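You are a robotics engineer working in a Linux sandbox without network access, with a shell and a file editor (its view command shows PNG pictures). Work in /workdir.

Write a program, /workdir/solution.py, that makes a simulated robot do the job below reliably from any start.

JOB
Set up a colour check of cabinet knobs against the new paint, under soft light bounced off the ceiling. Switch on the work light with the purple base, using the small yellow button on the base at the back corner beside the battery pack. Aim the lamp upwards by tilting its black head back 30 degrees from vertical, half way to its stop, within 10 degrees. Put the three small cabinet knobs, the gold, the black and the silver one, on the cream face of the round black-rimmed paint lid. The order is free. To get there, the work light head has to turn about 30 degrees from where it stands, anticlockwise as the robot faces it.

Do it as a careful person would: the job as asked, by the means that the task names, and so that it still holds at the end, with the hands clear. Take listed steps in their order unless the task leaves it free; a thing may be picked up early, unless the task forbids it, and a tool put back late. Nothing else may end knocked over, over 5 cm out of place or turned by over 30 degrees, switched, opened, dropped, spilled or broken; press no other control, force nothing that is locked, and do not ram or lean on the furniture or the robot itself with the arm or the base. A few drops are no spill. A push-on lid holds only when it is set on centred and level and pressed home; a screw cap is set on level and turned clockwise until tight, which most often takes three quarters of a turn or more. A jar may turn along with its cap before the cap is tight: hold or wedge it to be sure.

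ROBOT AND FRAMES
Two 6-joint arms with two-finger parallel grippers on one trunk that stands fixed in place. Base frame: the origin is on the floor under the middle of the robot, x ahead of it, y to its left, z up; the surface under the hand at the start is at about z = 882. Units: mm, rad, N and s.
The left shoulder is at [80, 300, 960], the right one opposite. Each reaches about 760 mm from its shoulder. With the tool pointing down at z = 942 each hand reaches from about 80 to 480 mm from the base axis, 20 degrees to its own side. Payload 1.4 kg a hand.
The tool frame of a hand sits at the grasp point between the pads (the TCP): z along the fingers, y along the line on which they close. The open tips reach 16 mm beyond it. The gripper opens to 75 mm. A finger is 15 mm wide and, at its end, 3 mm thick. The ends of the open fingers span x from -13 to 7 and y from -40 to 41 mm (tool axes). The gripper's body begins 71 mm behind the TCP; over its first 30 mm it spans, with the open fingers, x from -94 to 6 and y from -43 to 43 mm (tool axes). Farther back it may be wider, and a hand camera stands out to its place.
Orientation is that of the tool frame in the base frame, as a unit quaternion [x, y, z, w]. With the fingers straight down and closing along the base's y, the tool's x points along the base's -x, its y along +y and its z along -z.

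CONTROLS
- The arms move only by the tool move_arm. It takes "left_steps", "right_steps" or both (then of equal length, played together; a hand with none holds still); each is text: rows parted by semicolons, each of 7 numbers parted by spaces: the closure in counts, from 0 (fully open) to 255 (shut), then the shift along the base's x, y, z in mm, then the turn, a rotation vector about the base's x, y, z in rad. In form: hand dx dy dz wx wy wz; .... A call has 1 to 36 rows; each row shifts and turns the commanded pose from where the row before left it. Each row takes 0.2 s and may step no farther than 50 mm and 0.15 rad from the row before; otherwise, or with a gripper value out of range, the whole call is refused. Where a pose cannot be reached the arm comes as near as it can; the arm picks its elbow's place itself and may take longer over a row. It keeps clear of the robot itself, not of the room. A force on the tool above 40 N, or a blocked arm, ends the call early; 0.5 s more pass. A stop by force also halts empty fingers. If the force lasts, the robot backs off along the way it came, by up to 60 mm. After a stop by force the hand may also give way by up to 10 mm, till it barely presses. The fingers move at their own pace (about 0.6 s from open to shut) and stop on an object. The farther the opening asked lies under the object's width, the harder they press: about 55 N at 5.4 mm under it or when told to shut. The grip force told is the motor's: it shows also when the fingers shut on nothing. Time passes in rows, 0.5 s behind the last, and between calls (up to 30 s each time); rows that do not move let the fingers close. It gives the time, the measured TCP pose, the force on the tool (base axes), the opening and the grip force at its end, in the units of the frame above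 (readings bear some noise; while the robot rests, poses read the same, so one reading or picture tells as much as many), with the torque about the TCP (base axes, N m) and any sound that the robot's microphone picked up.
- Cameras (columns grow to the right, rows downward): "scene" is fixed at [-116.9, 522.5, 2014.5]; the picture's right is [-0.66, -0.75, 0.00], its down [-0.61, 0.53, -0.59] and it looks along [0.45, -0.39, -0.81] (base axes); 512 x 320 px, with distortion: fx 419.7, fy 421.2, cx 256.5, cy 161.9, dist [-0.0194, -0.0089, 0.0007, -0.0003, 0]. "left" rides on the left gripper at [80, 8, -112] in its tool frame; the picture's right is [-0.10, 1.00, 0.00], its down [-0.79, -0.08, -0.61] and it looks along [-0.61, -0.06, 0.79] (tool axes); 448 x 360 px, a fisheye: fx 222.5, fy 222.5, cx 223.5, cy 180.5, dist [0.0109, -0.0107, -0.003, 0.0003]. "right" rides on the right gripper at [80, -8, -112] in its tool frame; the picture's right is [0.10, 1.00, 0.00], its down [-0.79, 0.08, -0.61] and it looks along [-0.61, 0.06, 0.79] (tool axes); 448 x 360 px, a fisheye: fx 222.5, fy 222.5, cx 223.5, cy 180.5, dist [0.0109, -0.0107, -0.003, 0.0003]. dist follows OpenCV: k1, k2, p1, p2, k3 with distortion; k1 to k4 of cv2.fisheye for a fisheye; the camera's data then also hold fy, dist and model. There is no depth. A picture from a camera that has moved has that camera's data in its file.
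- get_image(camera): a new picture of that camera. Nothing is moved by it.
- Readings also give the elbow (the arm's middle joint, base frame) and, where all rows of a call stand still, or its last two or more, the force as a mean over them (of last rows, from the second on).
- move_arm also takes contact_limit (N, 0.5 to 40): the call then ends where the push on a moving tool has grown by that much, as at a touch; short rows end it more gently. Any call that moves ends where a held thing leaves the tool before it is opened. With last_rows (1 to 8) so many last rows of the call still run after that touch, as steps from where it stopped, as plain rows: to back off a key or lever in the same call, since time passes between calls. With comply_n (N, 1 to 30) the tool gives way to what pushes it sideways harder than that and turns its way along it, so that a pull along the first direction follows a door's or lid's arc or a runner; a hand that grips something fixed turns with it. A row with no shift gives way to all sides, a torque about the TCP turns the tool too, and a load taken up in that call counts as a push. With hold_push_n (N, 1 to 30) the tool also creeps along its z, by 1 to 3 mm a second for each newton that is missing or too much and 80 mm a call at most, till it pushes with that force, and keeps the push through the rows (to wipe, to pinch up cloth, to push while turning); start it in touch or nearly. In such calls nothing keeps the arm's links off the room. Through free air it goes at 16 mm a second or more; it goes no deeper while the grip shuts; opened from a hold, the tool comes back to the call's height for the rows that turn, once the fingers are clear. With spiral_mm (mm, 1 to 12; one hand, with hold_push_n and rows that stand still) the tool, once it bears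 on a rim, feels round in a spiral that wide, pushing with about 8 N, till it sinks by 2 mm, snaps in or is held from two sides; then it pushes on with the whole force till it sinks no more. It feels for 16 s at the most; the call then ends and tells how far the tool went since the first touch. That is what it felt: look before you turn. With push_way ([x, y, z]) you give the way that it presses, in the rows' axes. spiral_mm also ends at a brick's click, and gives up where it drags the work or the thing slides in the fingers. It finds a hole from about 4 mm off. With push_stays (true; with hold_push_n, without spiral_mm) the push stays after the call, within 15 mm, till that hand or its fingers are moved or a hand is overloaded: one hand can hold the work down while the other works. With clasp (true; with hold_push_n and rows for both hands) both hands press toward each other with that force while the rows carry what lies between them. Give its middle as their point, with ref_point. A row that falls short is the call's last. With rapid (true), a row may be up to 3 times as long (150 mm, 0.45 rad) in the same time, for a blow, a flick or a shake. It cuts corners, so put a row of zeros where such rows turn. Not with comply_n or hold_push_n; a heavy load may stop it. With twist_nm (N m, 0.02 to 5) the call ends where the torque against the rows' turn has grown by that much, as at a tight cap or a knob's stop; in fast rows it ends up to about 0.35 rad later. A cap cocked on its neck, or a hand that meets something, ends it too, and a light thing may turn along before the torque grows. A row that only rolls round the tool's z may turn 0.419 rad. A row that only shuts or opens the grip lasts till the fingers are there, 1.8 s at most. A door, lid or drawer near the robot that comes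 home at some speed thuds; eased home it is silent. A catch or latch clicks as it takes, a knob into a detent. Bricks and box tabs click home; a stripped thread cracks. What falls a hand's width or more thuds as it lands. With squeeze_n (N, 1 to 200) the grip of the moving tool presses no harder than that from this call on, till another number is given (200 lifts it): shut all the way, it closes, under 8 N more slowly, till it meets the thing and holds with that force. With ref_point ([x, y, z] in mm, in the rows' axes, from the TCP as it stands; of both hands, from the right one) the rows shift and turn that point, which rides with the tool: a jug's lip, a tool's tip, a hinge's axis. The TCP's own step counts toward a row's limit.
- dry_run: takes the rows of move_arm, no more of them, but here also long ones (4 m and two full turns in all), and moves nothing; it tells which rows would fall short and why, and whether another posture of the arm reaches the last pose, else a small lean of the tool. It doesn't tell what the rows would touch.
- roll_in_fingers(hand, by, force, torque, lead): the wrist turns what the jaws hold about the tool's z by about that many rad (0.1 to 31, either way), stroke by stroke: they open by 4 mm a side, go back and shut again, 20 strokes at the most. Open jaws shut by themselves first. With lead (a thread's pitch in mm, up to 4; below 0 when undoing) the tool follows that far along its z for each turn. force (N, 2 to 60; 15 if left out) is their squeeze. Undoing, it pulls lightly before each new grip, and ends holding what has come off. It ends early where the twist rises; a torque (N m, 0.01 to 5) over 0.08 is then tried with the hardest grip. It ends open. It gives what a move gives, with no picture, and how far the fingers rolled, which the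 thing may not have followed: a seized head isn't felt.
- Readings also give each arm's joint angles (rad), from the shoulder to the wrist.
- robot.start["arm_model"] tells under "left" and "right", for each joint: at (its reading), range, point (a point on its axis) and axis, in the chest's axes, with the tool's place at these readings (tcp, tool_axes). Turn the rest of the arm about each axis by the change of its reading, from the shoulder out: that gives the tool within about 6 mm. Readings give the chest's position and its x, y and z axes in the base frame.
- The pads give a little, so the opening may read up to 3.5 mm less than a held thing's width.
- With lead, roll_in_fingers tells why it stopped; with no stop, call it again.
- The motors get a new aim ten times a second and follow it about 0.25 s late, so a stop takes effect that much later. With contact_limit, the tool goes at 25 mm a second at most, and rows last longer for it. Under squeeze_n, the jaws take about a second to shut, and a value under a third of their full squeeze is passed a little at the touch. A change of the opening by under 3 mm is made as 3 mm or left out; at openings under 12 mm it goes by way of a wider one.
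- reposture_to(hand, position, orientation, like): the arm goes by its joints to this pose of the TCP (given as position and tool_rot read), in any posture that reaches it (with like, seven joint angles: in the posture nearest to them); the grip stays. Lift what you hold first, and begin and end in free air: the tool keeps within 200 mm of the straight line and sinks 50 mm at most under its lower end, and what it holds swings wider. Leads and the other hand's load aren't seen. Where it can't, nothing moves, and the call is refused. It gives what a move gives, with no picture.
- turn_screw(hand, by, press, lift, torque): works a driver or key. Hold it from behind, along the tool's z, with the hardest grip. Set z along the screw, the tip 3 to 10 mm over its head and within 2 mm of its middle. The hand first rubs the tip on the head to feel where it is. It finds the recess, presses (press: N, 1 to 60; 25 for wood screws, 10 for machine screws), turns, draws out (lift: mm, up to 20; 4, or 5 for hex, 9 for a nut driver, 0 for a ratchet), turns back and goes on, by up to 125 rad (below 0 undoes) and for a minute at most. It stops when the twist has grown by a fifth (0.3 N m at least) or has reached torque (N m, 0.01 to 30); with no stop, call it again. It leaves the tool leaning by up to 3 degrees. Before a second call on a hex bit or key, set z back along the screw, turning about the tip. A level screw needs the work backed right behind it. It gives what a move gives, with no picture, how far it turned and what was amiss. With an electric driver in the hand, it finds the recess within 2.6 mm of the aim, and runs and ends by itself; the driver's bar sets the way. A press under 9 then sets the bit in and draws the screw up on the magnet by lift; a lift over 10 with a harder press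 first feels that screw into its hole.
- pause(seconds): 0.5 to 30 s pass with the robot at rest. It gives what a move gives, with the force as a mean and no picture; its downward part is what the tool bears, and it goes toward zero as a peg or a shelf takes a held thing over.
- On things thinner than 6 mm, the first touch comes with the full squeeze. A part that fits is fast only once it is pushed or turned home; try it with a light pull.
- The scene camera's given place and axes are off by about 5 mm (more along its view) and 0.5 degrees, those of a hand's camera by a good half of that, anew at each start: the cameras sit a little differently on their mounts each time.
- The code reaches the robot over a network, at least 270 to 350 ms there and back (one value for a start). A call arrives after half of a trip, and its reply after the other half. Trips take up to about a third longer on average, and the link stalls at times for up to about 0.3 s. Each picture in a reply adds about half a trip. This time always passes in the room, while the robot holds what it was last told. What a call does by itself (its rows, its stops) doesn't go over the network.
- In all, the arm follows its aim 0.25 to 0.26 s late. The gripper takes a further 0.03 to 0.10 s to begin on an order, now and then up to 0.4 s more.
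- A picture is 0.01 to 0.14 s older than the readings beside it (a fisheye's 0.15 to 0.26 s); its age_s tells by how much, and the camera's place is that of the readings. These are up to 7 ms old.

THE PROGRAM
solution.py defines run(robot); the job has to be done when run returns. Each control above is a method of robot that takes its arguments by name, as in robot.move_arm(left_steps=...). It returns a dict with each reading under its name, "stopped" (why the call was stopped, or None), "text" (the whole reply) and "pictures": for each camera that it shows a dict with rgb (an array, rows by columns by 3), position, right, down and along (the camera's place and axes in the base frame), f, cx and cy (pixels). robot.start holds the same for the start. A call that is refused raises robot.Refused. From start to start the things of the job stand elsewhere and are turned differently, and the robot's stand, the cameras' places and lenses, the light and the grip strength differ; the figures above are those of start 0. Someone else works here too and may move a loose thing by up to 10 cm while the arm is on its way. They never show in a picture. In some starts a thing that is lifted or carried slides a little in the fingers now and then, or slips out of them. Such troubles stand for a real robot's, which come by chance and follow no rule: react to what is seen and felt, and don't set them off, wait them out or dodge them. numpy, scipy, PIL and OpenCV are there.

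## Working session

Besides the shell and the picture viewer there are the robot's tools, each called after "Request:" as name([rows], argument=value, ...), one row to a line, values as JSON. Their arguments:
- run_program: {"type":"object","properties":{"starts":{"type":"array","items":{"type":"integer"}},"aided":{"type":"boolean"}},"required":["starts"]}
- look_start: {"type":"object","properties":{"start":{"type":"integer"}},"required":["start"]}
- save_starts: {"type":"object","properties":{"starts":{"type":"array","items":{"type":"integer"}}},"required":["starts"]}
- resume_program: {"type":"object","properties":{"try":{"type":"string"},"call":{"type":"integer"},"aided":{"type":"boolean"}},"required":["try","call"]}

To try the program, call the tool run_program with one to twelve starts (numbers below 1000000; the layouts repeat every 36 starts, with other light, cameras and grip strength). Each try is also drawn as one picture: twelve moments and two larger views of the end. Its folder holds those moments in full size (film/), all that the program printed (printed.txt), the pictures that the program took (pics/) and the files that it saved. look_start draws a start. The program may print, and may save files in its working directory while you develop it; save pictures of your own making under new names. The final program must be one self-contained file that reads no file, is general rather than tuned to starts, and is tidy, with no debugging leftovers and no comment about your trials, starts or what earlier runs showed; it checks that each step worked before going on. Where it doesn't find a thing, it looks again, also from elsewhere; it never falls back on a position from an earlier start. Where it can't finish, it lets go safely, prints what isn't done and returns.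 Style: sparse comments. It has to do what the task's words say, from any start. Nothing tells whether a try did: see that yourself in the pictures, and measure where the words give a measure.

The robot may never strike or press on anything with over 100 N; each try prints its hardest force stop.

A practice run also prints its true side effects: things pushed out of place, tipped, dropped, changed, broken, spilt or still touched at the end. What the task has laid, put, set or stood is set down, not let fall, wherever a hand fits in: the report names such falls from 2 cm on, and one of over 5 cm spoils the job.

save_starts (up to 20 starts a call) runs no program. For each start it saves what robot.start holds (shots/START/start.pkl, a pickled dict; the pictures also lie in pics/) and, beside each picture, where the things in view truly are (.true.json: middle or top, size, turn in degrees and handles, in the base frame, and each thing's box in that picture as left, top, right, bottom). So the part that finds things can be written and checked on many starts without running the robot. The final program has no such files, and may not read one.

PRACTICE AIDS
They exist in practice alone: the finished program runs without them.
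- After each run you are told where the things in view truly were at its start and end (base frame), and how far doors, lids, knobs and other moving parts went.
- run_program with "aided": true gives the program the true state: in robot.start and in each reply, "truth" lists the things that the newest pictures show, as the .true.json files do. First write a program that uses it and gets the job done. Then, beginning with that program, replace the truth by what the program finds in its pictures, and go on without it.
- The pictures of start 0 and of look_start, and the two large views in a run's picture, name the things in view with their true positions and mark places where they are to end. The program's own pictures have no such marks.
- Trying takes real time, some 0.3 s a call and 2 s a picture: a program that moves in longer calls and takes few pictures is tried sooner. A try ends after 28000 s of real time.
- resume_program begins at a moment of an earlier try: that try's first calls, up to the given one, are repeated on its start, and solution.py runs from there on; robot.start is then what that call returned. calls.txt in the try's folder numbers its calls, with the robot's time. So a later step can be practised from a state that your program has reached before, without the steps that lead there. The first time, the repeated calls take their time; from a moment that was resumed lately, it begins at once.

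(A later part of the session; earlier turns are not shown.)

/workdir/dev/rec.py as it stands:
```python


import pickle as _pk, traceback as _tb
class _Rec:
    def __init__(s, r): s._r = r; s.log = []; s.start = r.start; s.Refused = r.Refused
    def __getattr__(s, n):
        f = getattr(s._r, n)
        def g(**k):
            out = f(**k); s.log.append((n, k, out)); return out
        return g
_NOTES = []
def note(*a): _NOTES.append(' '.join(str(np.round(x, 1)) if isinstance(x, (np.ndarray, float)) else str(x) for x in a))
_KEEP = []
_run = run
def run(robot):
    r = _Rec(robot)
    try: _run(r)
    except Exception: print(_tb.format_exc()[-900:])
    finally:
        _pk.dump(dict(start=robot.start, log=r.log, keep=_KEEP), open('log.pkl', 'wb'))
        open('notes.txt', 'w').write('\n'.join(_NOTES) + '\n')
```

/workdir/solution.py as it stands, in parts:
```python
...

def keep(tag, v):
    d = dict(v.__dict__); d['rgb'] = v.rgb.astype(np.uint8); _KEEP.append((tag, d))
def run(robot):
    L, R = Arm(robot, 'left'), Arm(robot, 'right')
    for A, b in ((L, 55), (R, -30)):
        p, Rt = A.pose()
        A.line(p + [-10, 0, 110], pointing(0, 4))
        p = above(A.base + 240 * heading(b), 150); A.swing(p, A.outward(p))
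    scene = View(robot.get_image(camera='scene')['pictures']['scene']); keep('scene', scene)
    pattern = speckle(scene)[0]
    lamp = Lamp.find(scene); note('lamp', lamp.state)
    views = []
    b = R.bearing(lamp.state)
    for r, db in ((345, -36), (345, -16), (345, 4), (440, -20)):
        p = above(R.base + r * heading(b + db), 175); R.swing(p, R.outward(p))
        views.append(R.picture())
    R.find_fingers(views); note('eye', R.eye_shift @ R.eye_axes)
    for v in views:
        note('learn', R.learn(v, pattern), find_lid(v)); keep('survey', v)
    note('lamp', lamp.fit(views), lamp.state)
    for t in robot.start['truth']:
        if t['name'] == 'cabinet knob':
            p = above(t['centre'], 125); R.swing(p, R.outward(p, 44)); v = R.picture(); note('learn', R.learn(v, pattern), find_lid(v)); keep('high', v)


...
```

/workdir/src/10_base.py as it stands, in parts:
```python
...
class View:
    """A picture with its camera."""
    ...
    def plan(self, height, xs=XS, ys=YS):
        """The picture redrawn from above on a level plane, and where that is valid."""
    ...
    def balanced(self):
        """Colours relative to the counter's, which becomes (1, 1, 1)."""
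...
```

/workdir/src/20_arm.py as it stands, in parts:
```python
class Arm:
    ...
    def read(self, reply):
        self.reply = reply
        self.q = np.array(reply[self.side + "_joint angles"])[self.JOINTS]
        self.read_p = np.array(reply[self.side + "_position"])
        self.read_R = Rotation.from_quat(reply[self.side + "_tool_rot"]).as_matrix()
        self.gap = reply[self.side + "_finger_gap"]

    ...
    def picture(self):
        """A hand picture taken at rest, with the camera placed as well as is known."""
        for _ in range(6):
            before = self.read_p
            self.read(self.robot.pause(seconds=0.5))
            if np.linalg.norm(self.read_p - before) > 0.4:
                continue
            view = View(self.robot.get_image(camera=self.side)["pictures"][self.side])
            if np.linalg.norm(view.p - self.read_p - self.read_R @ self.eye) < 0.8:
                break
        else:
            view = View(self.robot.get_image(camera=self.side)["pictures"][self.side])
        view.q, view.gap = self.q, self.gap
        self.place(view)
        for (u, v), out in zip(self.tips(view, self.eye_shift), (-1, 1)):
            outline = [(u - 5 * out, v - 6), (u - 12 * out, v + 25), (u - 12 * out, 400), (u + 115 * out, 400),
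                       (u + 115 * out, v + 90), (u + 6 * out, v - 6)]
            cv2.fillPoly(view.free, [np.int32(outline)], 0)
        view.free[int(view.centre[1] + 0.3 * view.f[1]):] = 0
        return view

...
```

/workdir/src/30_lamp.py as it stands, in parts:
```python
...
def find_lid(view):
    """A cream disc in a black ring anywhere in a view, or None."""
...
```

```bash
cd /workdir && sed -i 's/self.read_R @ self.eye) < 0.8:/self.read_R @ self.eye) < 2.0:/' src/20_arm.py solution.py && python3 - <<'E'
s=open('solution.py').read()
i=s.index('def keep(tag'); j=s.index('import pickle as _pk')
open('dev/survey_run.py','w').write(s[i:j])
E
sed -i "s/lamp = Lamp.find(scene); note('lamp', lamp.state)/lamp = Lamp.find(scene) or Lamp(*[t for t in robot.start['truth'] if t['name']=='work light'][0]['centre'][:2], -45); note('lamp', lamp.state)/" dev/survey_run.py
cat > dev/build.sh <<'E'
#!/bin/bash
# usage: build.sh [extra run file]  -> solution.py with the dev wrapper
cd /workdir
python3 - "$@" <<'P'
import glob,sys
parts=[open(f).read().strip('\n') for f in sorted(glob.glob('src/*.py'))]
parts+=[open(f).read().strip('\n') for f in sys.argv[1:]]
open('solution.py','w').write('\n\n\n'.join(parts)+'\n')
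P
E
chmod +x dev/build.sh; dev/build.sh dev/survey_run.py dev/rec.py; python3 -c "import solution"
```

```text
(no output)
```

Request:
run_program(starts=[1,3,5,7,14,25,26,29], aided=true)

```text
start 1: the program ran to its end; ended at 62 s after 27 calls; force stops 0; side effects: none; picture: runs/007_start1/film.png
truly, at the start (base frame, mm): work light button middle [553.0, 212.0, 948.0], slid to -0.0 (shut 0.0, open 3.0); work light head middle [609.0, 91.0, 1030.0], turned to 0.0 degrees (shut 0.0, open 60.0); cabinet knob middle [463.0, -18.0, 929.0], turned -77.0 degrees; paint can lid middle [649.0, -70.0, 918.0], turned 179.0 degrees; cabinet knob middle [405.0, 94.0, 929.0], turned 123.0 degrees; cabinet knob middle [446.0, -128.0, 929.0], turned 111.0 degrees; dishwasher rinse button middle [388.0, -325.0, 755.0], slid to -0.0 (shut 0.0, open 3.0); dishwasher start button middle [388.0, -385.0, 755.0], slid to -0.0 (shut 0.0, open 3.0); flat screwdriver middle [529.0, -222.0, 929.0], turned 18.0 degrees; dishwasher cancel button middle [388.0, -445.0, 755.0], slid to -0.0 (shut 0.0, open 3.0); paint brush middle [498.0, -505.0, 959.0], turned -170.0 degrees; battery pack middle [545.0, 155.0, 968.0], turned 45.0 degrees; work light middle [570.0, 130.0, 980.0], turned 45.0 degrees; peninsula top drawer middle [605.0, 376.0, 774.0], slid to 0.0 (shut 0.0, open 400.0); terry rag middle [540.0, 564.0, 927.0], its own corners [[456.0, 601.0, 922.0], [426.0, 558.0, 925.0], [596.0, 560.0, 933.0], [644.0, 613.0, 919.0]], 35% lying open; painting set box middle [555.0, -550.0, 949.0], turned -169.0 degrees
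truly, at the end (base frame, mm): work light button middle [553.0, 212.0, 948.0], slid to -0.0 (shut 0.0, open 3.0); work light head middle [609.0, 91.0, 1030.0], turned to 0.0 degrees (shut 0.0, open 60.0); cabinet knob middle [463.0, -18.0, 929.0], turned -77.0 degrees; paint can lid middle [649.0, -70.0, 918.0], turned 179.0 degrees; cabinet knob middle [405.0, 94.0, 929.0], turned 123.0 degrees; cabinet knob middle [446.0, -128.0, 929.0], turned 111.0 degrees; flat screwdriver middle [529.0, -222.0, 929.0], turned 18.0 degrees; paint pail middle [695.0, -275.0, 998.0], turned -90.0 degrees; work light middle [570.0, 130.0, 980.0], turned 45.0 degrees; battery pack middle [545.0, 155.0, 968.0], turned 45.0 degrees; dishwasher rinse button middle [388.0, -325.0, 755.0], slid to -0.0 (shut 0.0, open 3.0); touch-up pot middle [771.0, -19.0, 1022.0], turned 110.0 degrees; touch-up pot middle [770.0, -19.0, 1002.0], turned 70.0 degrees; touch-up pot middle [771.0, -19.0, 983.0], turned 30.0 degrees; touch-up pot middle [771.0, -18.0, 964.0], turned -9.0 degrees; touch-up pot middle [771.0, -19.0, 944.0], turned -50.0 degrees
truly, parts that move: work light button slides from 0 (shut) to 3 (open) mm: -0 at the start, -0 to -0 on the way, -0 at the end; work light head turns from 0 (shut) to 60 (open) degrees: 0 at the start, 0 to 0 on the way, 0 at the end; dishwasher rinse button slides from 0 (shut) to 3 (open) mm: -0 at the start, -0 to -0 on the way, -0 at the end; dishwasher start button slides from 0 (shut) to 3 (open) mm: -0 at the start, -0 to -0 on the way, -0 at the end; dishwasher cancel button slides from 0 (shut) to 3 (open) mm: -0 at the start, -0 to -0 on the way, -0 at the end; peninsula top drawer slides from 0 (shut) to 400 (open) mm: 0 at the start,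 0 to 0 on the way, 0 at the end

start 3: the program ran to its end; ended at 57 s after 26 calls; force stops 0; side effects: none; picture: runs/007_start3/film.png
truly, at the start (base frame, mm): work light button middle [553.0, 162.0, 948.0], slid to -0.0 (shut 0.0, open 3.0); work light head middle [609.0, 41.0, 1030.0], turned to 0.0 degrees (shut 0.0, open 60.0); cabinet knob middle [514.0, -126.0, 929.0], turned 43.0 degrees; paint can lid middle [635.0, -172.0, 918.0], turned -90.0 degrees; cabinet knob middle [423.0, -69.0, 929.0], turned -172.0 degrees; cabinet knob middle [517.0, -183.0, 929.0], turned -153.0 degrees; dishwasher rinse button middle [388.0, -375.0, 755.0], slid to -0.0 (shut 0.0, open 3.0); flat screwdriver middle [529.0, -272.0, 929.0], turned 18.0 degrees; dishwasher start button middle [388.0, -435.0, 755.0], slid to -0.0 (shut 0.0, open 3.0); dishwasher cancel button middle [388.0, -495.0, 755.0], slid to -0.0 (shut 0.0, open 3.0); terry rag middle [540.0, 514.0, 927.0], its own corners [[456.0, 551.0, 922.0], [426.0, 508.0, 925.0], [596.0, 510.0, 933.0], [644.0, 563.0, 919.0]], 35% lying open; peninsula top drawer middle [605.0, 326.0, 774.0], slid to 0.0 (shut 0.0, open 400.0); battery pack middle [545.0, 105.0, 968.0], turned 45.0 degrees; paint brush middle [498.0, -555.0, 959.0], turned -170.0 degrees; work light middle [570.0, 80.0, 980.0], turned 45.0 degrees; painting set box middle [555.0, -600.0, 949.0], turned -169.0 degrees
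truly, at the end (base frame, mm): work light button middle [553.0, 162.0, 948.0], slid to -0.0 (shut 0.0, open 3.0); work light head middle [609.0, 41.0, 1030.0], turned to 0.0 degrees (shut 0.0, open 60.0); cabinet knob middle [514.0, -126.0, 929.0], turned 43.0 degrees; paint can lid middle [635.0, -172.0, 918.0], turned -90.0 degrees; cabinet knob middle [423.0, -69.0, 929.0], turned -172.0 degrees; cabinet knob middle [517.0, -183.0, 929.0], turned -153.0 degrees; flat screwdriver middle [529.0, -272.0, 929.0], turned 18.0 degrees; paint pail middle [695.0, -325.0, 998.0], turned -90.0 degrees; touch-up pot middle [771.0, -69.0, 1022.0], turned 110.0 degrees; work light middle [570.0, 80.0, 980.0], turned 45.0 degrees; touch-up pot middle [770.0, -69.0, 1002.0], turned 70.0 degrees; touch-up pot middle [771.0, -69.0, 983.0], turned 30.0 degrees; battery pack middle [545.0, 105.0, 968.0], turned 45.0 degrees; touch-up pot middle [771.0, -68.0, 964.0], turned -9.0 degrees; touch-up pot middle [771.0, -69.0, 944.0], turned -50.0 degrees; touch-up pot middle [771.0, -68.0, 925.0], turned -90.0 degrees
truly, parts that move: work light button slides from 0 (shut) to 3 (open) mm: -0 at the start, -0 to -0 on the way, -0 at the end; work light head turns from 0 (shut) to 60 (open) degrees: 0 at the start, 0 to 0 on the way, 0 at the end; dishwasher rinse button slides from 0 (shut) to 3 (open) mm: -0 at the start, -0 to -0 on the way, -0 at the end; dishwasher start button slides from 0 (shut) to 3 (open) mm: -0 at the start, -0 to -0 on the way, -0 at the end; dishwasher cancel button slides from 0 (shut) to 3 (open) mm: -0 at the start, -0 to -0 on the way, -0 at the end; peninsula top drawer slides from 0 (shut) to 400 (open) mm: 0 at the start, 0 to 0 on the way, 0 at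 the end

start 5: the program ran to its end; ended at 58 s after 27 calls; force stops 0; side effects: none; picture: runs/007_start5/film.png
truly, at the start (base frame, mm): work light button middle [553.0, 112.0, 948.0], slid to -0.0 (shut 0.0, open 3.0); work light head middle [609.0, -9.0, 1030.0], turned to 0.0 degrees (shut 0.0, open 60.0); cabinet knob middle [465.0, -179.0, 929.0], turned -54.0 degrees; paint can lid middle [635.0, -222.0, 918.0], turned -90.0 degrees; cabinet knob middle [408.0, -93.0, 929.0], turned 124.0 degrees; cabinet knob middle [477.0, -231.0, 929.0], turned 104.0 degrees; flat screwdriver middle [529.0, -322.0, 929.0], turned 18.0 degrees; dishwasher rinse button middle [388.0, -425.0, 755.0], slid to -0.0 (shut 0.0, open 3.0); dishwasher start button middle [388.0, -485.0, 755.0], slid to -0.0 (shut 0.0, open 3.0); terry rag middle [540.0, 464.0, 927.0], its own corners [[456.0, 501.0, 922.0], [426.0, 458.0, 925.0], [596.0, 460.0, 933.0], [644.0, 513.0, 919.0]], 35% lying open; dishwasher cancel button middle [388.0, -545.0, 755.0], slid to -0.0 (shut 0.0, open 3.0); peninsula top drawer middle [605.0, 276.0, 774.0], slid to 0.0 (shut 0.0, open 400.0); battery pack middle [545.0, 55.0, 968.0], turned 45.0 degrees; paint brush middle [498.0, -605.0, 959.0], turned -170.0 degrees; work light middle [570.0, 30.0, 980.0], turned 45.0 degrees; small terry rag middle [690.0, 401.0, 929.0], its own corners [[719.0, 498.0, 921.0], [686.0, 490.0, 933.0], [666.0, 315.0, 925.0], [719.0, 301.0, 918.0]], 33% lying open
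truly, at the end (base frame, mm): work light button middle [553.0, 112.0, 948.0], slid to -0.0 (shut 0.0, open 3.0); work light head middle [609.0, -9.0, 1030.0], turned to 0.0 degrees (shut 0.0, open 60.0); cabinet knob middle [465.0, -179.0, 929.0], turned -54.0 degrees; paint can lid middle [635.0, -222.0, 918.0], turned -90.0 degrees; cabinet knob middle [408.0, -93.0, 929.0], turned 124.0 degrees; cabinet knob middle [477.0, -231.0, 929.0], turned 104.0 degrees; flat screwdriver middle [529.0, -322.0, 929.0], turned 18.0 degrees; paint pail middle [695.0, -375.0, 998.0], turned -90.0 degrees; work light middle [570.0, 30.0, 980.0], turned 45.0 degrees; battery pack middle [545.0, 55.0, 968.0], turned 45.0 degrees; touch-up pot middle [771.0, -119.0, 1022.0], turned 110.0 degrees; touch-up pot middle [770.0, -119.0, 1002.0], turned 70.0 degrees; touch-up pot middle [771.0, -119.0, 983.0], turned 30.0 degrees; touch-up pot middle [771.0, -118.0, 964.0], turned -9.0 degrees; touch-up pot middle [771.0, -119.0, 944.0], turned -50.0 degrees; touch-up pot middle [771.0, -118.0, 925.0], turned -90.0 degrees
truly, parts that move: work light button slides from 0 (shut) to 3 (open) mm: -0 at the start, -0 to -0 on the way, -0 at the end; work light head turns from 0 (shut) to 60 (open) degrees: 0 at the start, 0 to 0 on the way, 0 at the end; dishwasher rinse button slides from 0 (shut) to 3 (open) mm: -0 at the start, -0 to -0 on the way, -0 at the end; dishwasher start button slides from 0 (shut) to 3 (open) mm: -0 at the start, -0 to -0 on the way, -0 at the end; dishwasher cancel button slides from 0 (shut) to 3 (open) mm: -0 at the start, -0 to -0 on the way, -0 at the end; peninsula top drawer slides from 0 (shut) to 400 (open) mm: 0 at the start, 0 to 0 on the way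, 0 at the end; dishwasher door turns from 0 (shut) to 88 (open) degrees: -0 at the start, -0 to -0 on the way, -0 at the end

start 7: the program ran to its end; ended at 57 s after 26 calls; force stops 0; side effects: none; picture: runs/007_start7/film.png
truly, at the start (base frame, mm): work light button middle [553.0, 112.0, 948.0], slid to -0.0 (shut 0.0, open 3.0); work light head middle [609.0, -9.0, 1030.0], turned to 0.0 degrees (shut 0.0, open 60.0); cabinet knob middle [471.0, -189.0, 929.0], turned -172.0 degrees; paint can lid middle [635.0, -222.0, 918.0], turned -90.0 degrees; cabinet knob middle [406.0, -154.0, 929.0], turned 11.0 degrees; cabinet knob middle [454.0, -242.0, 929.0], turned 58.0 degrees; flat screwdriver middle [529.0, -322.0, 929.0], turned 18.0 degrees; dishwasher rinse button middle [388.0, -425.0, 755.0], slid to -0.0 (shut 0.0, open 3.0); dishwasher start button middle [388.0, -485.0, 755.0], slid to -0.0 (shut 0.0, open 3.0); terry rag middle [540.0, 464.0, 927.0], its own corners [[456.0, 501.0, 922.0], [426.0, 458.0, 925.0], [596.0, 460.0, 933.0], [644.0, 513.0, 919.0]], 35% lying open; dishwasher cancel button middle [388.0, -545.0, 755.0], slid to -0.0 (shut 0.0, open 3.0); peninsula top drawer middle [605.0, 276.0, 774.0], slid to 0.0 (shut 0.0, open 400.0); battery pack middle [545.0, 55.0, 968.0], turned 45.0 degrees; paint brush middle [498.0, -605.0, 959.0], turned -170.0 degrees; work light middle [570.0, 30.0, 980.0], turned 45.0 degrees; small terry rag middle [690.0, 401.0, 929.0], its own corners [[719.0, 498.0, 921.0], [686.0, 490.0, 933.0], [666.0, 315.0, 925.0], [719.0, 301.0, 918.0]], 33% lying open
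truly, at the end (base frame, mm): work light button middle [553.0, 112.0, 948.0], slid to -0.0 (shut 0.0, open 3.0); work light head middle [609.0, -9.0, 1030.0], turned to 0.0 degrees (shut 0.0, open 60.0); cabinet knob middle [471.0, -189.0, 929.0], turned -172.0 degrees; paint can lid middle [635.0, -222.0, 918.0], turned -90.0 degrees; cabinet knob middle [406.0, -154.0, 929.0], turned 11.0 degrees; cabinet knob middle [454.0, -242.0, 929.0], turned 58.0 degrees; flat screwdriver middle [529.0, -322.0, 929.0], turned 18.0 degrees; paint pail middle [695.0, -375.0, 998.0], turned -90.0 degrees; work light middle [570.0, 30.0, 980.0], turned 45.0 degrees; battery pack middle [545.0, 55.0, 968.0], turned 45.0 degrees; touch-up pot middle [771.0, -119.0, 1022.0], turned 110.0 degrees; touch-up pot middle [770.0, -119.0, 1002.0], turned 70.0 degrees; touch-up pot middle [771.0, -119.0, 983.0], turned 30.0 degrees; touch-up pot middle [771.0, -118.0, 964.0], turned -9.0 degrees; dishwasher rinse button middle [388.0, -425.0, 755.0], slid to -0.0 (shut 0.0, open 3.0); touch-up pot middle [771.0, -119.0, 944.0], turned -50.0 degrees
truly, parts that move: work light button slides from 0 (shut) to 3 (open) mm: -0 at the start, -0 to -0 on the way, -0 at the end; work light head turns from 0 (shut) to 60 (open) degrees: 0 at the start, 0 to 0 on the way, 0 at the end; dishwasher rinse button slides from 0 (shut) to 3 (open) mm: -0 at the start, -0 to -0 on the way, -0 at the end; dishwasher start button slides from 0 (shut) to 3 (open) mm: -0 at the start, -0 to -0 on the way, -0 at the end; dishwasher cancel button slides from 0 (shut) to 3 (open) mm: -0 at the start, -0 to -0 on the way, -0 at the end; peninsula top drawer slides from 0 (shut) to 400 (open) mm: 0 at the start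, 0 to 0 on the way, 0 at the end; dishwasher door turns from 0 (shut) to 88 (open) degrees: -0 at the start, -0 to -0 on the way, -0 at the end

start 14: the program ran to its end; ended at 60 s after 27 calls; force stops 0; side effects: none; picture: runs/007_start14/film.png
truly, at the start (base frame, mm): work light button middle [553.0, 262.0, 948.0], slid to -0.0 (shut 0.0, open 3.0); work light head middle [609.0, 141.0, 1030.0], turned to 0.0 degrees (shut 0.0, open 60.0); cabinet knob middle [517.0, -19.0, 929.0], turned -176.0 degrees; paint can lid middle [635.0, -72.0, 918.0], turned -90.0 degrees; cabinet knob middle [436.0, 18.0, 929.0], turned 158.0 degrees; cabinet knob middle [410.0, -88.0, 929.0], turned -53.0 degrees; dishwasher rinse button middle [388.0, -275.0, 755.0], slid to -0.0 (shut 0.0, open 3.0); dishwasher start button middle [388.0, -335.0, 755.0], slid to -0.0 (shut 0.0, open 3.0); dishwasher cancel button middle [388.0, -395.0, 755.0], slid to -0.0 (shut 0.0, open 3.0); flat screwdriver middle [529.0, -172.0, 929.0], turned 18.0 degrees; paint brush middle [498.0, -455.0, 959.0], turned -170.0 degrees; battery pack middle [545.0, 205.0, 968.0], turned 45.0 degrees; work light middle [570.0, 180.0, 980.0], turned 45.0 degrees; painting set box middle [555.0, -500.0, 949.0], turned -169.0 degrees; cardboard insert middle [555.0, -500.0, 935.0], turned -169.0 degrees; roller cover middle [502.0, -541.0, 982.0], turned -162.0 degrees
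truly, at the end (base frame, mm): work light button middle [553.0, 262.0, 948.0], slid to -0.0 (shut 0.0, open 3.0); work light head middle [609.0, 141.0, 1030.0], turned to 0.0 degrees (shut 0.0, open 60.0); cabinet knob middle [517.0, -19.0, 929.0], turned -176.0 degrees; paint can lid middle [635.0, -72.0, 918.0], turned -90.0 degrees; cabinet knob middle [436.0, 18.0, 929.0], turned 158.0 degrees; cabinet knob middle [410.0, -88.0, 929.0], turned -53.0 degrees; flat screwdriver middle [529.0, -172.0, 929.0], turned 18.0 degrees; paint pail middle [695.0, -225.0, 998.0], turned -90.0 degrees; work light middle [570.0, 180.0, 980.0], turned 45.0 degrees; battery pack middle [545.0, 205.0, 968.0], turned 45.0 degrees; dishwasher rinse button middle [388.0, -275.0, 755.0], slid to -0.0 (shut 0.0, open 3.0); touch-up pot middle [771.0, 31.0, 1022.0], turned 110.0 degrees; touch-up pot middle [770.0, 31.0, 1002.0], turned 70.0 degrees; touch-up pot middle [771.0, 31.0, 983.0], turned 30.0 degrees; dishwasher start button middle [388.0, -335.0, 755.0], slid to -0.0 (shut 0.0, open 3.0); touch-up pot middle [771.0, 32.0, 964.0], turned -9.0 degrees
truly, parts that move: work light button slides from 0 (shut) to 3 (open) mm: -0 at the start, -0 to -0 on the way, -0 at the end; work light head turns from 0 (shut) to 60 (open) degrees: 0 at the start, 0 to 0 on the way, 0 at the end; dishwasher rinse button slides from 0 (shut) to 3 (open) mm: -0 at the start, -0 to -0 on the way, -0 at the end; dishwasher start button slides from 0 (shut) to 3 (open) mm: -0 at the start, -0 to -0 on the way, -0 at the end; dishwasher cancel button slides from 0 (shut) to 3 (open) mm: -0 at the start, -0 to -0 on the way, -0 at the end

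start 25: the program ran to its end; ended at 61 s after 27 calls; force stops 0; side effects: none; picture: runs/007_start25/film.png
truly, at the start (base frame, mm): work light button middle [553.0, 112.0, 948.0], slid to -0.0 (shut 0.0, open 3.0); work light head middle [609.0, -9.0, 1030.0], turned to 0.0 degrees (shut 0.0, open 60.0); cabinet knob middle [505.0, -189.0, 929.0], turned -13.0 degrees; paint can lid middle [635.0, -222.0, 918.0], turned -90.0 degrees; cabinet knob middle [408.0, -104.0, 929.0], turned 160.0 degrees; cabinet knob middle [423.0, -235.0, 929.0], turned 173.0 degrees; flat screwdriver middle [529.0, -322.0, 929.0], turned 18.0 degrees; dishwasher rinse button middle [388.0, -425.0, 755.0], slid to -0.0 (shut 0.0, open 3.0); dishwasher start button middle [388.0, -485.0, 755.0], slid to -0.0 (shut 0.0, open 3.0); dishwasher cancel button middle [388.0, -545.0, 755.0], slid to -0.0 (shut 0.0, open 3.0); terry rag middle [540.0, 464.0, 927.0], its own corners [[456.0, 501.0, 922.0], [426.0, 458.0, 925.0], [596.0, 460.0, 933.0], [644.0, 513.0, 919.0]], 35% lying open; peninsula top drawer middle [605.0, 276.0, 774.0], slid to 0.0 (shut 0.0, open 400.0); battery pack middle [545.0, 55.0, 968.0], turned 45.0 degrees; paint brush middle [498.0, -605.0, 959.0], turned -170.0 degrees; work light middle [570.0, 30.0, 980.0], turned 45.0 degrees; small terry rag middle [690.0, 401.0, 929.0], its own corners [[719.0, 498.0, 921.0], [686.0, 490.0, 933.0], [666.0, 315.0, 925.0], [719.0, 301.0, 918.0]], 33% lying open
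truly, at the end (base frame, mm): work light button middle [553.0, 112.0, 948.0], slid to -0.0 (shut 0.0, open 3.0); work light head middle [609.0, -9.0, 1030.0], turned to 0.0 degrees (shut 0.0, open 60.0); cabinet knob middle [505.0, -189.0, 929.0], turned -13.0 degrees; paint can lid middle [635.0, -222.0, 918.0], turned -90.0 degrees; cabinet knob middle [408.0, -104.0, 929.0], turned 160.0 degrees; cabinet knob middle [423.0, -235.0, 929.0], turned 173.0 degrees; flat screwdriver middle [529.0, -322.0, 929.0], turned 18.0 degrees; paint pail middle [695.0, -375.0, 998.0], turned -90.0 degrees; work light middle [570.0, 30.0, 980.0], turned 45.0 degrees; battery pack middle [545.0, 55.0, 968.0], turned 45.0 degrees; touch-up pot middle [771.0, -119.0, 1022.0], turned 110.0 degrees; touch-up pot middle [770.0, -119.0, 1002.0], turned 70.0 degrees; touch-up pot middle [771.0, -119.0, 983.0], turned 30.0 degrees; touch-up pot middle [771.0, -118.0, 964.0], turned -9.0 degrees; terry rag middle [540.0, 464.0, 927.0], its own corners [[456.0, 501.0, 922.0], [426.0, 458.0, 925.0], [596.0, 460.0, 933.0], [644.0, 513.0, 919.0]], 35% lying open; touch-up pot middle [771.0, -119.0, 944.0], turned -50.0 degrees
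truly, parts that move: work light button slides from 0 (shut) to 3 (open) mm: -0 at the start, -0 to -0 on the way, -0 at the end; work light head turns from 0 (shut) to 60 (open) degrees: 0 at the start, 0 to 0 on the way, 0 at the end; dishwasher rinse button slides from 0 (shut) to 3 (open) mm: -0 at the start, -0 to -0 on the way, -0 at the end; dishwasher start button slides from 0 (shut) to 3 (open) mm: -0 at the start, -0 to -0 on the way, -0 at the end; dishwasher cancel button slides from 0 (shut) to 3 (open) mm: -0 at the start, -0 to -0 on the way, -0 at the end; peninsula top drawer slides from 0 (shut) to 400 (open) mm: 0 at the start, 0 to 0 on the way, 0 at the end; dishwasher door turns from 0 (shut) to 88 (open) degrees: -0 at the start, -0 to -0 on the way, -0 at the end

start 26: the program ran to its end; ended at 58 s after 26 calls; force stops 0; side effects: none; picture: runs/007_start26/film.png
truly, at the start (base frame, mm): work light button middle [553.0, 212.0, 948.0], slid to -0.0 (shut 0.0, open 3.0); work light head middle [609.0, 91.0, 1030.0], turned to 0.0 degrees (shut 0.0, open 60.0); cabinet knob middle [487.0, -22.0, 929.0], turned 119.0 degrees; paint can lid middle [635.0, -122.0, 918.0], turned -90.0 degrees; cabinet knob middle [397.0, 72.0, 929.0], turned -162.0 degrees; cabinet knob middle [436.0, -119.0, 929.0], turned 135.0 degrees; dishwasher rinse button middle [388.0, -325.0, 755.0], slid to -0.0 (shut 0.0, open 3.0); dishwasher start button middle [388.0, -385.0, 755.0], slid to -0.0 (shut 0.0, open 3.0); flat screwdriver middle [529.0, -222.0, 929.0], turned 18.0 degrees; dishwasher cancel button middle [388.0, -445.0, 755.0], slid to -0.0 (shut 0.0, open 3.0); paint brush middle [498.0, -505.0, 959.0], turned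 -170.0 degrees; battery pack middle [545.0, 155.0, 968.0], turned 45.0 degrees; work light middle [570.0, 130.0, 980.0], turned 45.0 degrees; peninsula top drawer middle [605.0, 376.0, 774.0], slid to 0.0 (shut 0.0, open 400.0); painting set box middle [555.0, -550.0, 949.0], turned -169.0 degrees; cardboard insert middle [555.0, -550.0, 935.0], turned -169.0 degrees
truly, at the end (base frame, mm): work light button middle [553.0, 212.0, 948.0], slid to -0.0 (shut 0.0, open 3.0); work light head middle [609.0, 91.0, 1030.0], turned to 0.0 degrees (shut 0.0, open 60.0); cabinet knob middle [487.0, -22.0, 929.0], turned 119.0 degrees; paint can lid middle [635.0, -122.0, 918.0], turned -90.0 degrees; cabinet knob middle [397.0, 72.0, 929.0], turned -162.0 degrees; cabinet knob middle [436.0, -119.0, 929.0], turned 135.0 degrees; flat screwdriver middle [529.0, -222.0, 929.0], turned 18.0 degrees; work light middle [570.0, 130.0, 980.0], turned 45.0 degrees; battery pack middle [545.0, 155.0, 968.0], turned 45.0 degrees; paint pail middle [695.0, -275.0, 998.0], turned -90.0 degrees; touch-up pot middle [771.0, -19.0, 1022.0], turned 110.0 degrees; touch-up pot middle [770.0, -19.0, 1002.0], turned 70.0 degrees; touch-up pot middle [771.0, -19.0, 983.0], turned 30.0 degrees; touch-up pot middle [771.0, -18.0, 964.0], turned -9.0 degrees; touch-up pot middle [771.0, -19.0, 944.0], turned -50.0 degrees; dishwasher rinse button middle [388.0, -325.0, 755.0], slid to -0.0 (shut 0.0, open 3.0)
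truly, parts that move: work light button slides from 0 (shut) to 3 (open) mm: -0 at the start, -0 to -0 on the way, -0 at the end; work light head turns from 0 (shut) to 60 (open) degrees: 0 at the start, 0 to 0 on the way, 0 at the end; dishwasher rinse button slides from 0 (shut) to 3 (open) mm: -0 at the start, -0 to -0 on the way, -0 at the end; dishwasher start button slides from 0 (shut) to 3 (open) mm: -0 at the start, -0 to -0 on the way, -0 at the end; dishwasher cancel button slides from 0 (shut) to 3 (open) mm: -0 at the start, -0 to -0 on the way, -0 at the end; peninsula top drawer slides from 0 (shut) to 400 (open) mm: 0 at the start, 0 to 0 on the way, 0 at the end

start 29: the program ran to its end; ended at 62 s after 26 calls; force stops 0; side effects: none; picture: runs/007_start29/film.png
truly, at the start (base frame, mm): work light button middle [553.0, 262.0, 948.0], slid to -0.0 (shut 0.0, open 3.0); work light head middle [609.0, 141.0, 1030.0], turned to 0.0 degrees (shut 0.0, open 60.0); cabinet knob middle [422.0, -13.0, 929.0], turned -57.0 degrees; paint can lid middle [630.0, -26.0, 918.0], turned 5.0 degrees; cabinet knob middle [403.0, 96.0, 929.0], turned 179.0 degrees; cabinet knob middle [445.0, -78.0, 929.0], turned -22.0 degrees; dishwasher rinse button middle [388.0, -275.0, 755.0], slid to -0.0 (shut 0.0, open 3.0); dishwasher start button middle [388.0, -335.0, 755.0], slid to -0.0 (shut 0.0, open 3.0); dishwasher cancel button middle [388.0, -395.0, 755.0], slid to -0.0 (shut 0.0, open 3.0); flat screwdriver middle [529.0, -172.0, 929.0], turned 18.0 degrees; paint brush middle [498.0, -455.0, 959.0], turned -170.0 degrees; battery pack middle [545.0, 205.0, 968.0], turned 45.0 degrees; work light middle [570.0, 180.0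, 980.0], turned 45.0 degrees; painting set box middle [555.0, -500.0, 949.0], turned -169.0 degrees; cardboard insert middle [555.0, -500.0, 935.0], turned -169.0 degrees; roller cover middle [502.0, -541.0, 982.0], turned -162.0 degrees
truly, at the end (base frame, mm): work light button middle [553.0, 262.0, 948.0], slid to -0.0 (shut 0.0, open 3.0); work light head middle [609.0, 141.0, 1030.0], turned to 0.0 degrees (shut 0.0, open 60.0); cabinet knob middle [422.0, -13.0, 929.0], turned -57.0 degrees; paint can lid middle [630.0, -26.0, 918.0], turned 5.0 degrees; cabinet knob middle [403.0, 96.0, 929.0], turned 179.0 degrees; cabinet knob middle [445.0, -78.0, 929.0], turned -22.0 degrees; flat screwdriver middle [529.0, -172.0, 929.0], turned 18.0 degrees; work light middle [570.0, 180.0, 980.0], turned 45.0 degrees; battery pack middle [545.0, 205.0, 968.0], turned 45.0 degrees; paint pail middle [695.0, -225.0, 998.0], turned -90.0 degrees; touch-up pot middle [771.0, 31.0, 1022.0], turned 110.0 degrees; touch-up pot middle [770.0, 31.0, 1002.0], turned 70.0 degrees; touch-up pot middle [771.0, 31.0, 983.0], turned 30.0 degrees; touch-up pot middle [771.0, 32.0, 964.0], turned -9.0 degrees; dishwasher rinse button middle [388.0, -275.0, 755.0], slid to -0.0 (shut 0.0, open 3.0); touch-up pot middle [771.0, 31.0, 944.0], turned -50.0 degrees
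truly, parts that move: work light button slides from 0 (shut) to 3 (open) mm: -0 at the start, -0 to -0 on the way, -0 at the end; work light head turns from 0 (shut) to 60 (open) degrees: 0 at the start, 0 to 0 on the way, 0 at the end; dishwasher rinse button slides from 0 (shut) to 3 (open) mm: -0 at the start, -0 to -0 on the way, -0 at the end; dishwasher start button slides from 0 (shut) to 3 (open) mm: -0 at the start, -0 to -0 on the way, -0 at the end; dishwasher cancel button slides from 0 (shut) to 3 (open) mm: -0 at the start, -0 to -0 on the way, -0 at the end
```

```bash
cd /workdir && for d in runs/007_*; do echo $d $(cat $d/notes.txt | sed 's/learn True/T/; s/  */ /g' | tr '\n' ';'); done
cat > dev/data.py <<'E'
import pickle,numpy as np,glob,sys
sys.path.insert(0,'/workdir')
import importlib.util
def lib():
    import types
    m=types.ModuleType('S')
    exec('\n'.join(open(f).read() for f in sorted(glob.glob('/workdir/src/*.py'))), m.__dict__)
    return m
S=lib()
def mkview(d):
    v=S.View.__new__(S.View); v.__dict__.update(d); v.rgb=v.rgb.astype(np.float32); return v
def load(run):
    D=pickle.load(open(f'/workdir/runs/{run}/log.pkl','rb'))
    D['views']=[(t,mkview(d)) for t,d in D['keep']]
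    return D
def truth_map(D):
    """maps true points to the frame of the scene picture, via the lid"""
    T={}
    for t in D['start']['truth']: T.setdefault(t['name'],[]).append(t)
    return T
RUNS=['006_start0','006_start24']+[f'007_start{i}' for i in (1,3,5,7,14,25,26,29)]
E
cat > dev/t13.py <<'E'
from data import *
import cv2
rows=[]
for r in RUNS[2:7]:
    D=load(r)
    ims=[v.rgb[:230,:,::-1][::-1,::-1] for t,v in D['views'] if t!='scene']
    rows.append(np.hstack([ims[i] for i in (1,3,4,6)]))
cv2.imwrite('/workdir/view/a.png',np.vstack(rows).astype(np.uint8))
E
cd dev && python3 t13.py
```

```text
runs/007_start1 lamp [576.5 135. -43.9 2.5];eye [1.9 2. 2.1];T [656.6 -67.1 66.3];T [656.9 -67.4 66.4];T [656.3 -66.4 66.1];T [657. -67. 66.2];lamp True [588.5 140.5 -46.1 -7.5];T [656.6 -66.1 65.5];T [655.4 -62.3 63.7];T [656. -67.2 65.5];
runs/007_start14 lamp [566. 183. -45. 9.];eye [-0.3 0.9 3. ];T [628.8 -71.4 67.3];T [628.4 -71. 67.1];T [628.1 -69.9 66.9];T [629.1 -70.9 67.1];lamp True [570. 190.8 -44.4 -2.5];T [628.7 -70.3 66.5];T [628.3 -69.8 66.2];T [627.9 -70.6 66.1];
runs/007_start25 lamp [570. 30. -45. 0.];eye [-3. 4.1 1.7];T [ 625.9 -222. 67.1];T [ 625.6 -222.1 66.8];T [ 625.7 -221.4 66.7];T [ 626. -221.9 66.9];lamp True [568. 37. -45. -2.];T [ 625.4 -221.7 66.2];T [ 625.4 -221.1 66.2];T [ 624.8 -222. 66. ];
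runs/007_start26 lamp [574. 126. -45.8 62.2];eye [ 2.2 -0.9 -3.9];T [ 633.4 -130.2 67.5];T [ 633. -129.6 67.2];T [ 633.1 -129.3 67.4];T [ 633.8 -129.8 67.5];lamp True [578. 131.8 -46.1 -4.8];T [ 633.5 -129.2 66.8];T None;T [ 632.8 -129.6 66.5];
runs/007_start29 lamp [577.5 174.2 -44.2 59.8];eye [2.2 0.1 0. ];T [634.5 -34.5 66.5];T [634.9 -34.7 67.1];T [635. -34.4 66.8];T [635.6 -34.6 67.1];lamp True [583. 180. -45.8 -5.8];T [634.7 -33.9 66.2];T [635. -31.5 65.4];T [634.6 -34.5 66.2];
runs/007_start3 lamp [574.5 61.5 -48. 24. ];eye [ 4.1 -4. -1.7];T [ 633.9 -189.7 67.4];T [ 633.6 -189.2 67.4];T [ 633.3 -188.8 67.2];T [ 634.4 -189.8 67.6];lamp True [579.5 69.5 -48. -3.2];T [ 634.3 -190.2 67. ];T [ 633.7 -189.2 66.6];T [ 634.4 -190.3 67.1];
runs/007_start5 lamp [547.5 33. -44.2 -0.8];eye [ 2.1 2.3 -4.1];T [ 617. -221.4 68.1];T [ 616.5 -221. 67.8];T [ 617.1 -221.1 67.8];T [ 617.6 -221.9 68.1];lamp True [556.5 38.2 -45.6 2.8];T [ 616.8 -221.3 67.2];T [ 616.8 -221.1 67.1];T [ 617. -221.8 67.3];
runs/007_start7 lamp [567.5 25. -43.3 1.2];eye [-1.6 -0.1 -2.1];T [ 632.5 -229.5 67.5];T [ 632.1 -228.9 67.2];T [ 632. -227.7 67. ];T [ 632.5 -228.7 67.3];lamp True [574. 30.5 -45.6 3. ];T [ 631.9 -228.4 66.4];T [ 631.2 -228.3 66.3];T [ 631.1 -229.2 66.4];
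```

View /workdir/view/a.png

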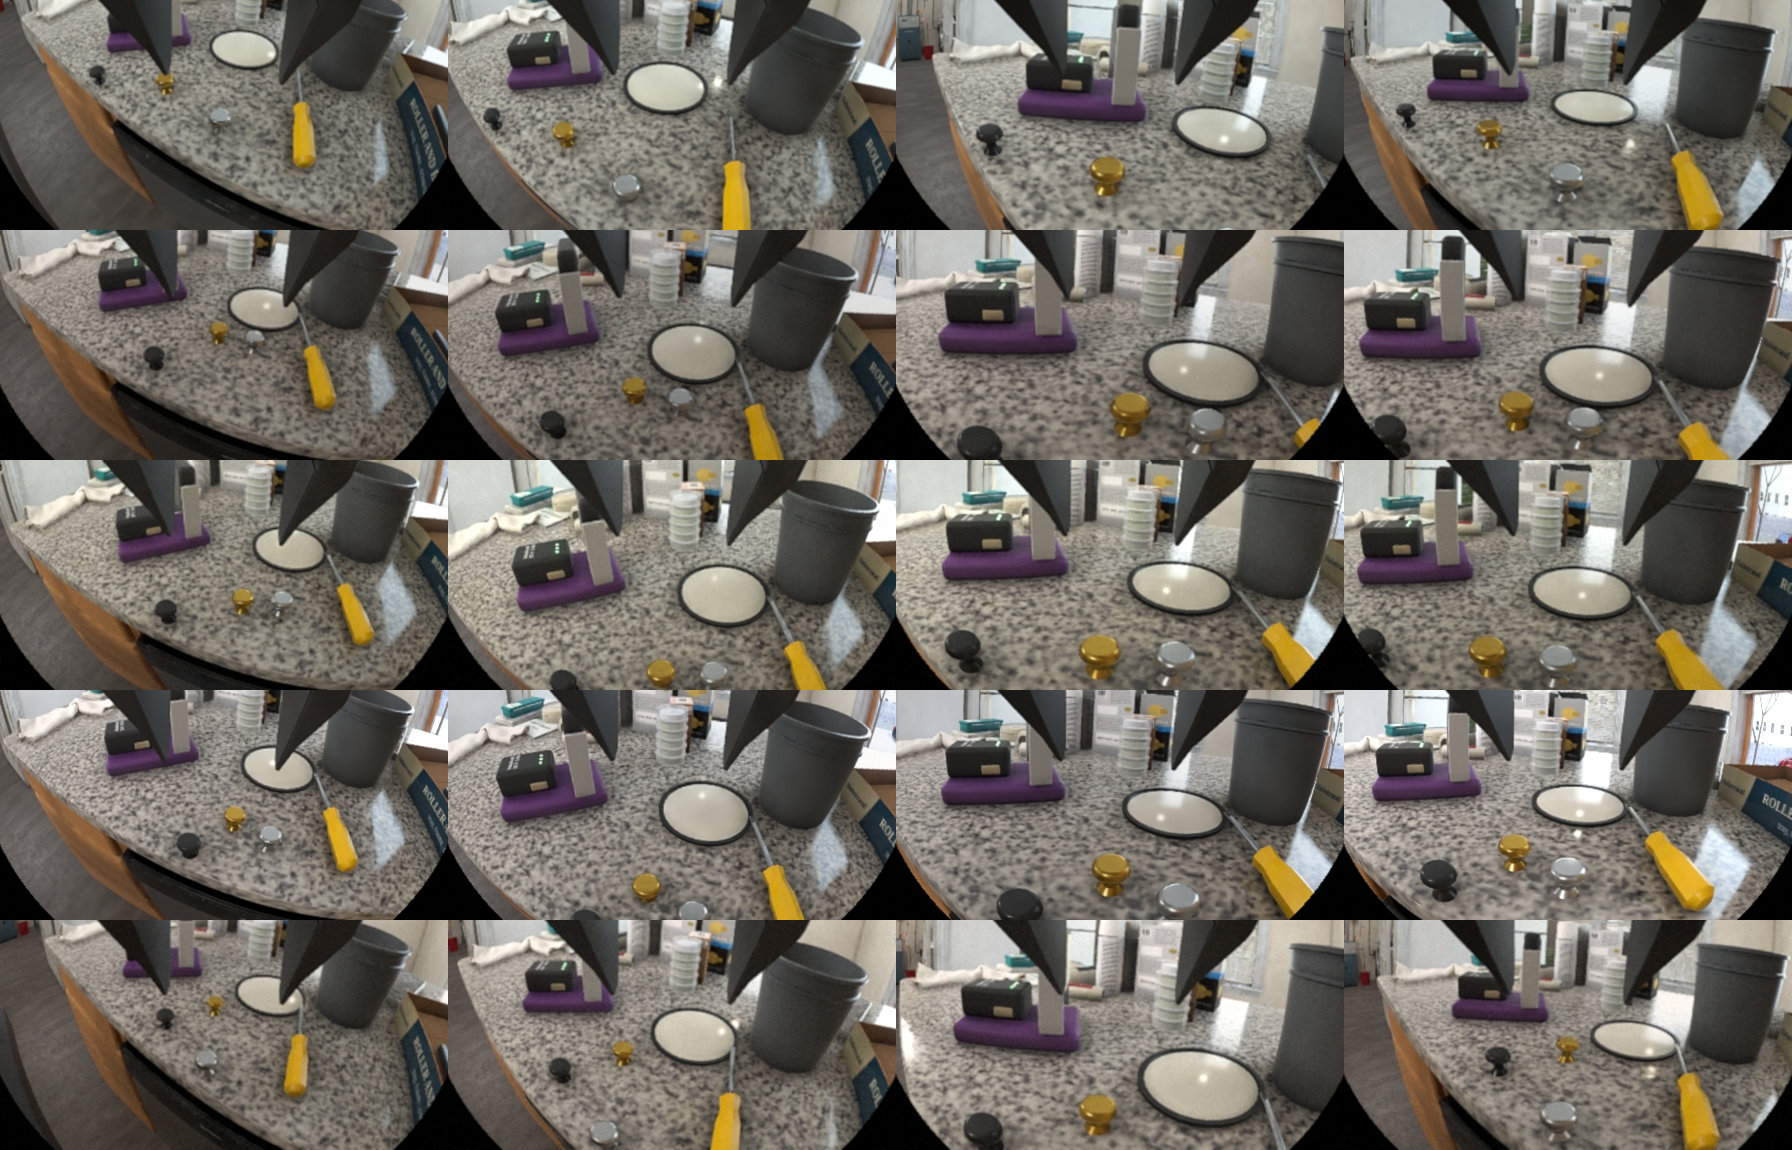

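```bash
cd /workdir && cat >> dev/data.py <<'E'
def truth(D):
    """true knob places (gold, black, silver) carried into the picture frame by the lid's offset"""
    T=truth_map(D)
    lids=[S.find_lid(v) for t,v in D['views'] if t=='survey']
    lid=np.median([l for l in lids if l is not None],axis=0)
    off=lid[:2]-np.array(T['paint can lid'][0]['centre'][:2])
    return [np.array(k['centre'][:2])+off for k in T['cabinet knob']], lid, off
E
cat > dev/t14.py <<'E'
from data import *
import cv2,copy
rows=[]
for r in RUNS:
    D=load(r); K,lid,off=truth(D)
    row=[]
    for k in (K[2],K[0]):
      for t,v in D['views']:
        w=copy.copy(v); w.rgb=v.balanced()*130
        im,val=w.plan(28,k[0]+np.arange(-40,40,.75),k[1]+np.arange(-40,40,.75))
        im=(im*(0.3+0.7*val[...,None]))[::-1,::-1,::-1]
        row.append(im)
    rows.append(np.hstack(row))
cv2.imwrite('/workdir/view/a.png',np.vstack(rows).clip(0,255).astype(np.uint8))
E
cd dev && python3 t14.py
```

```text
(no output)
```

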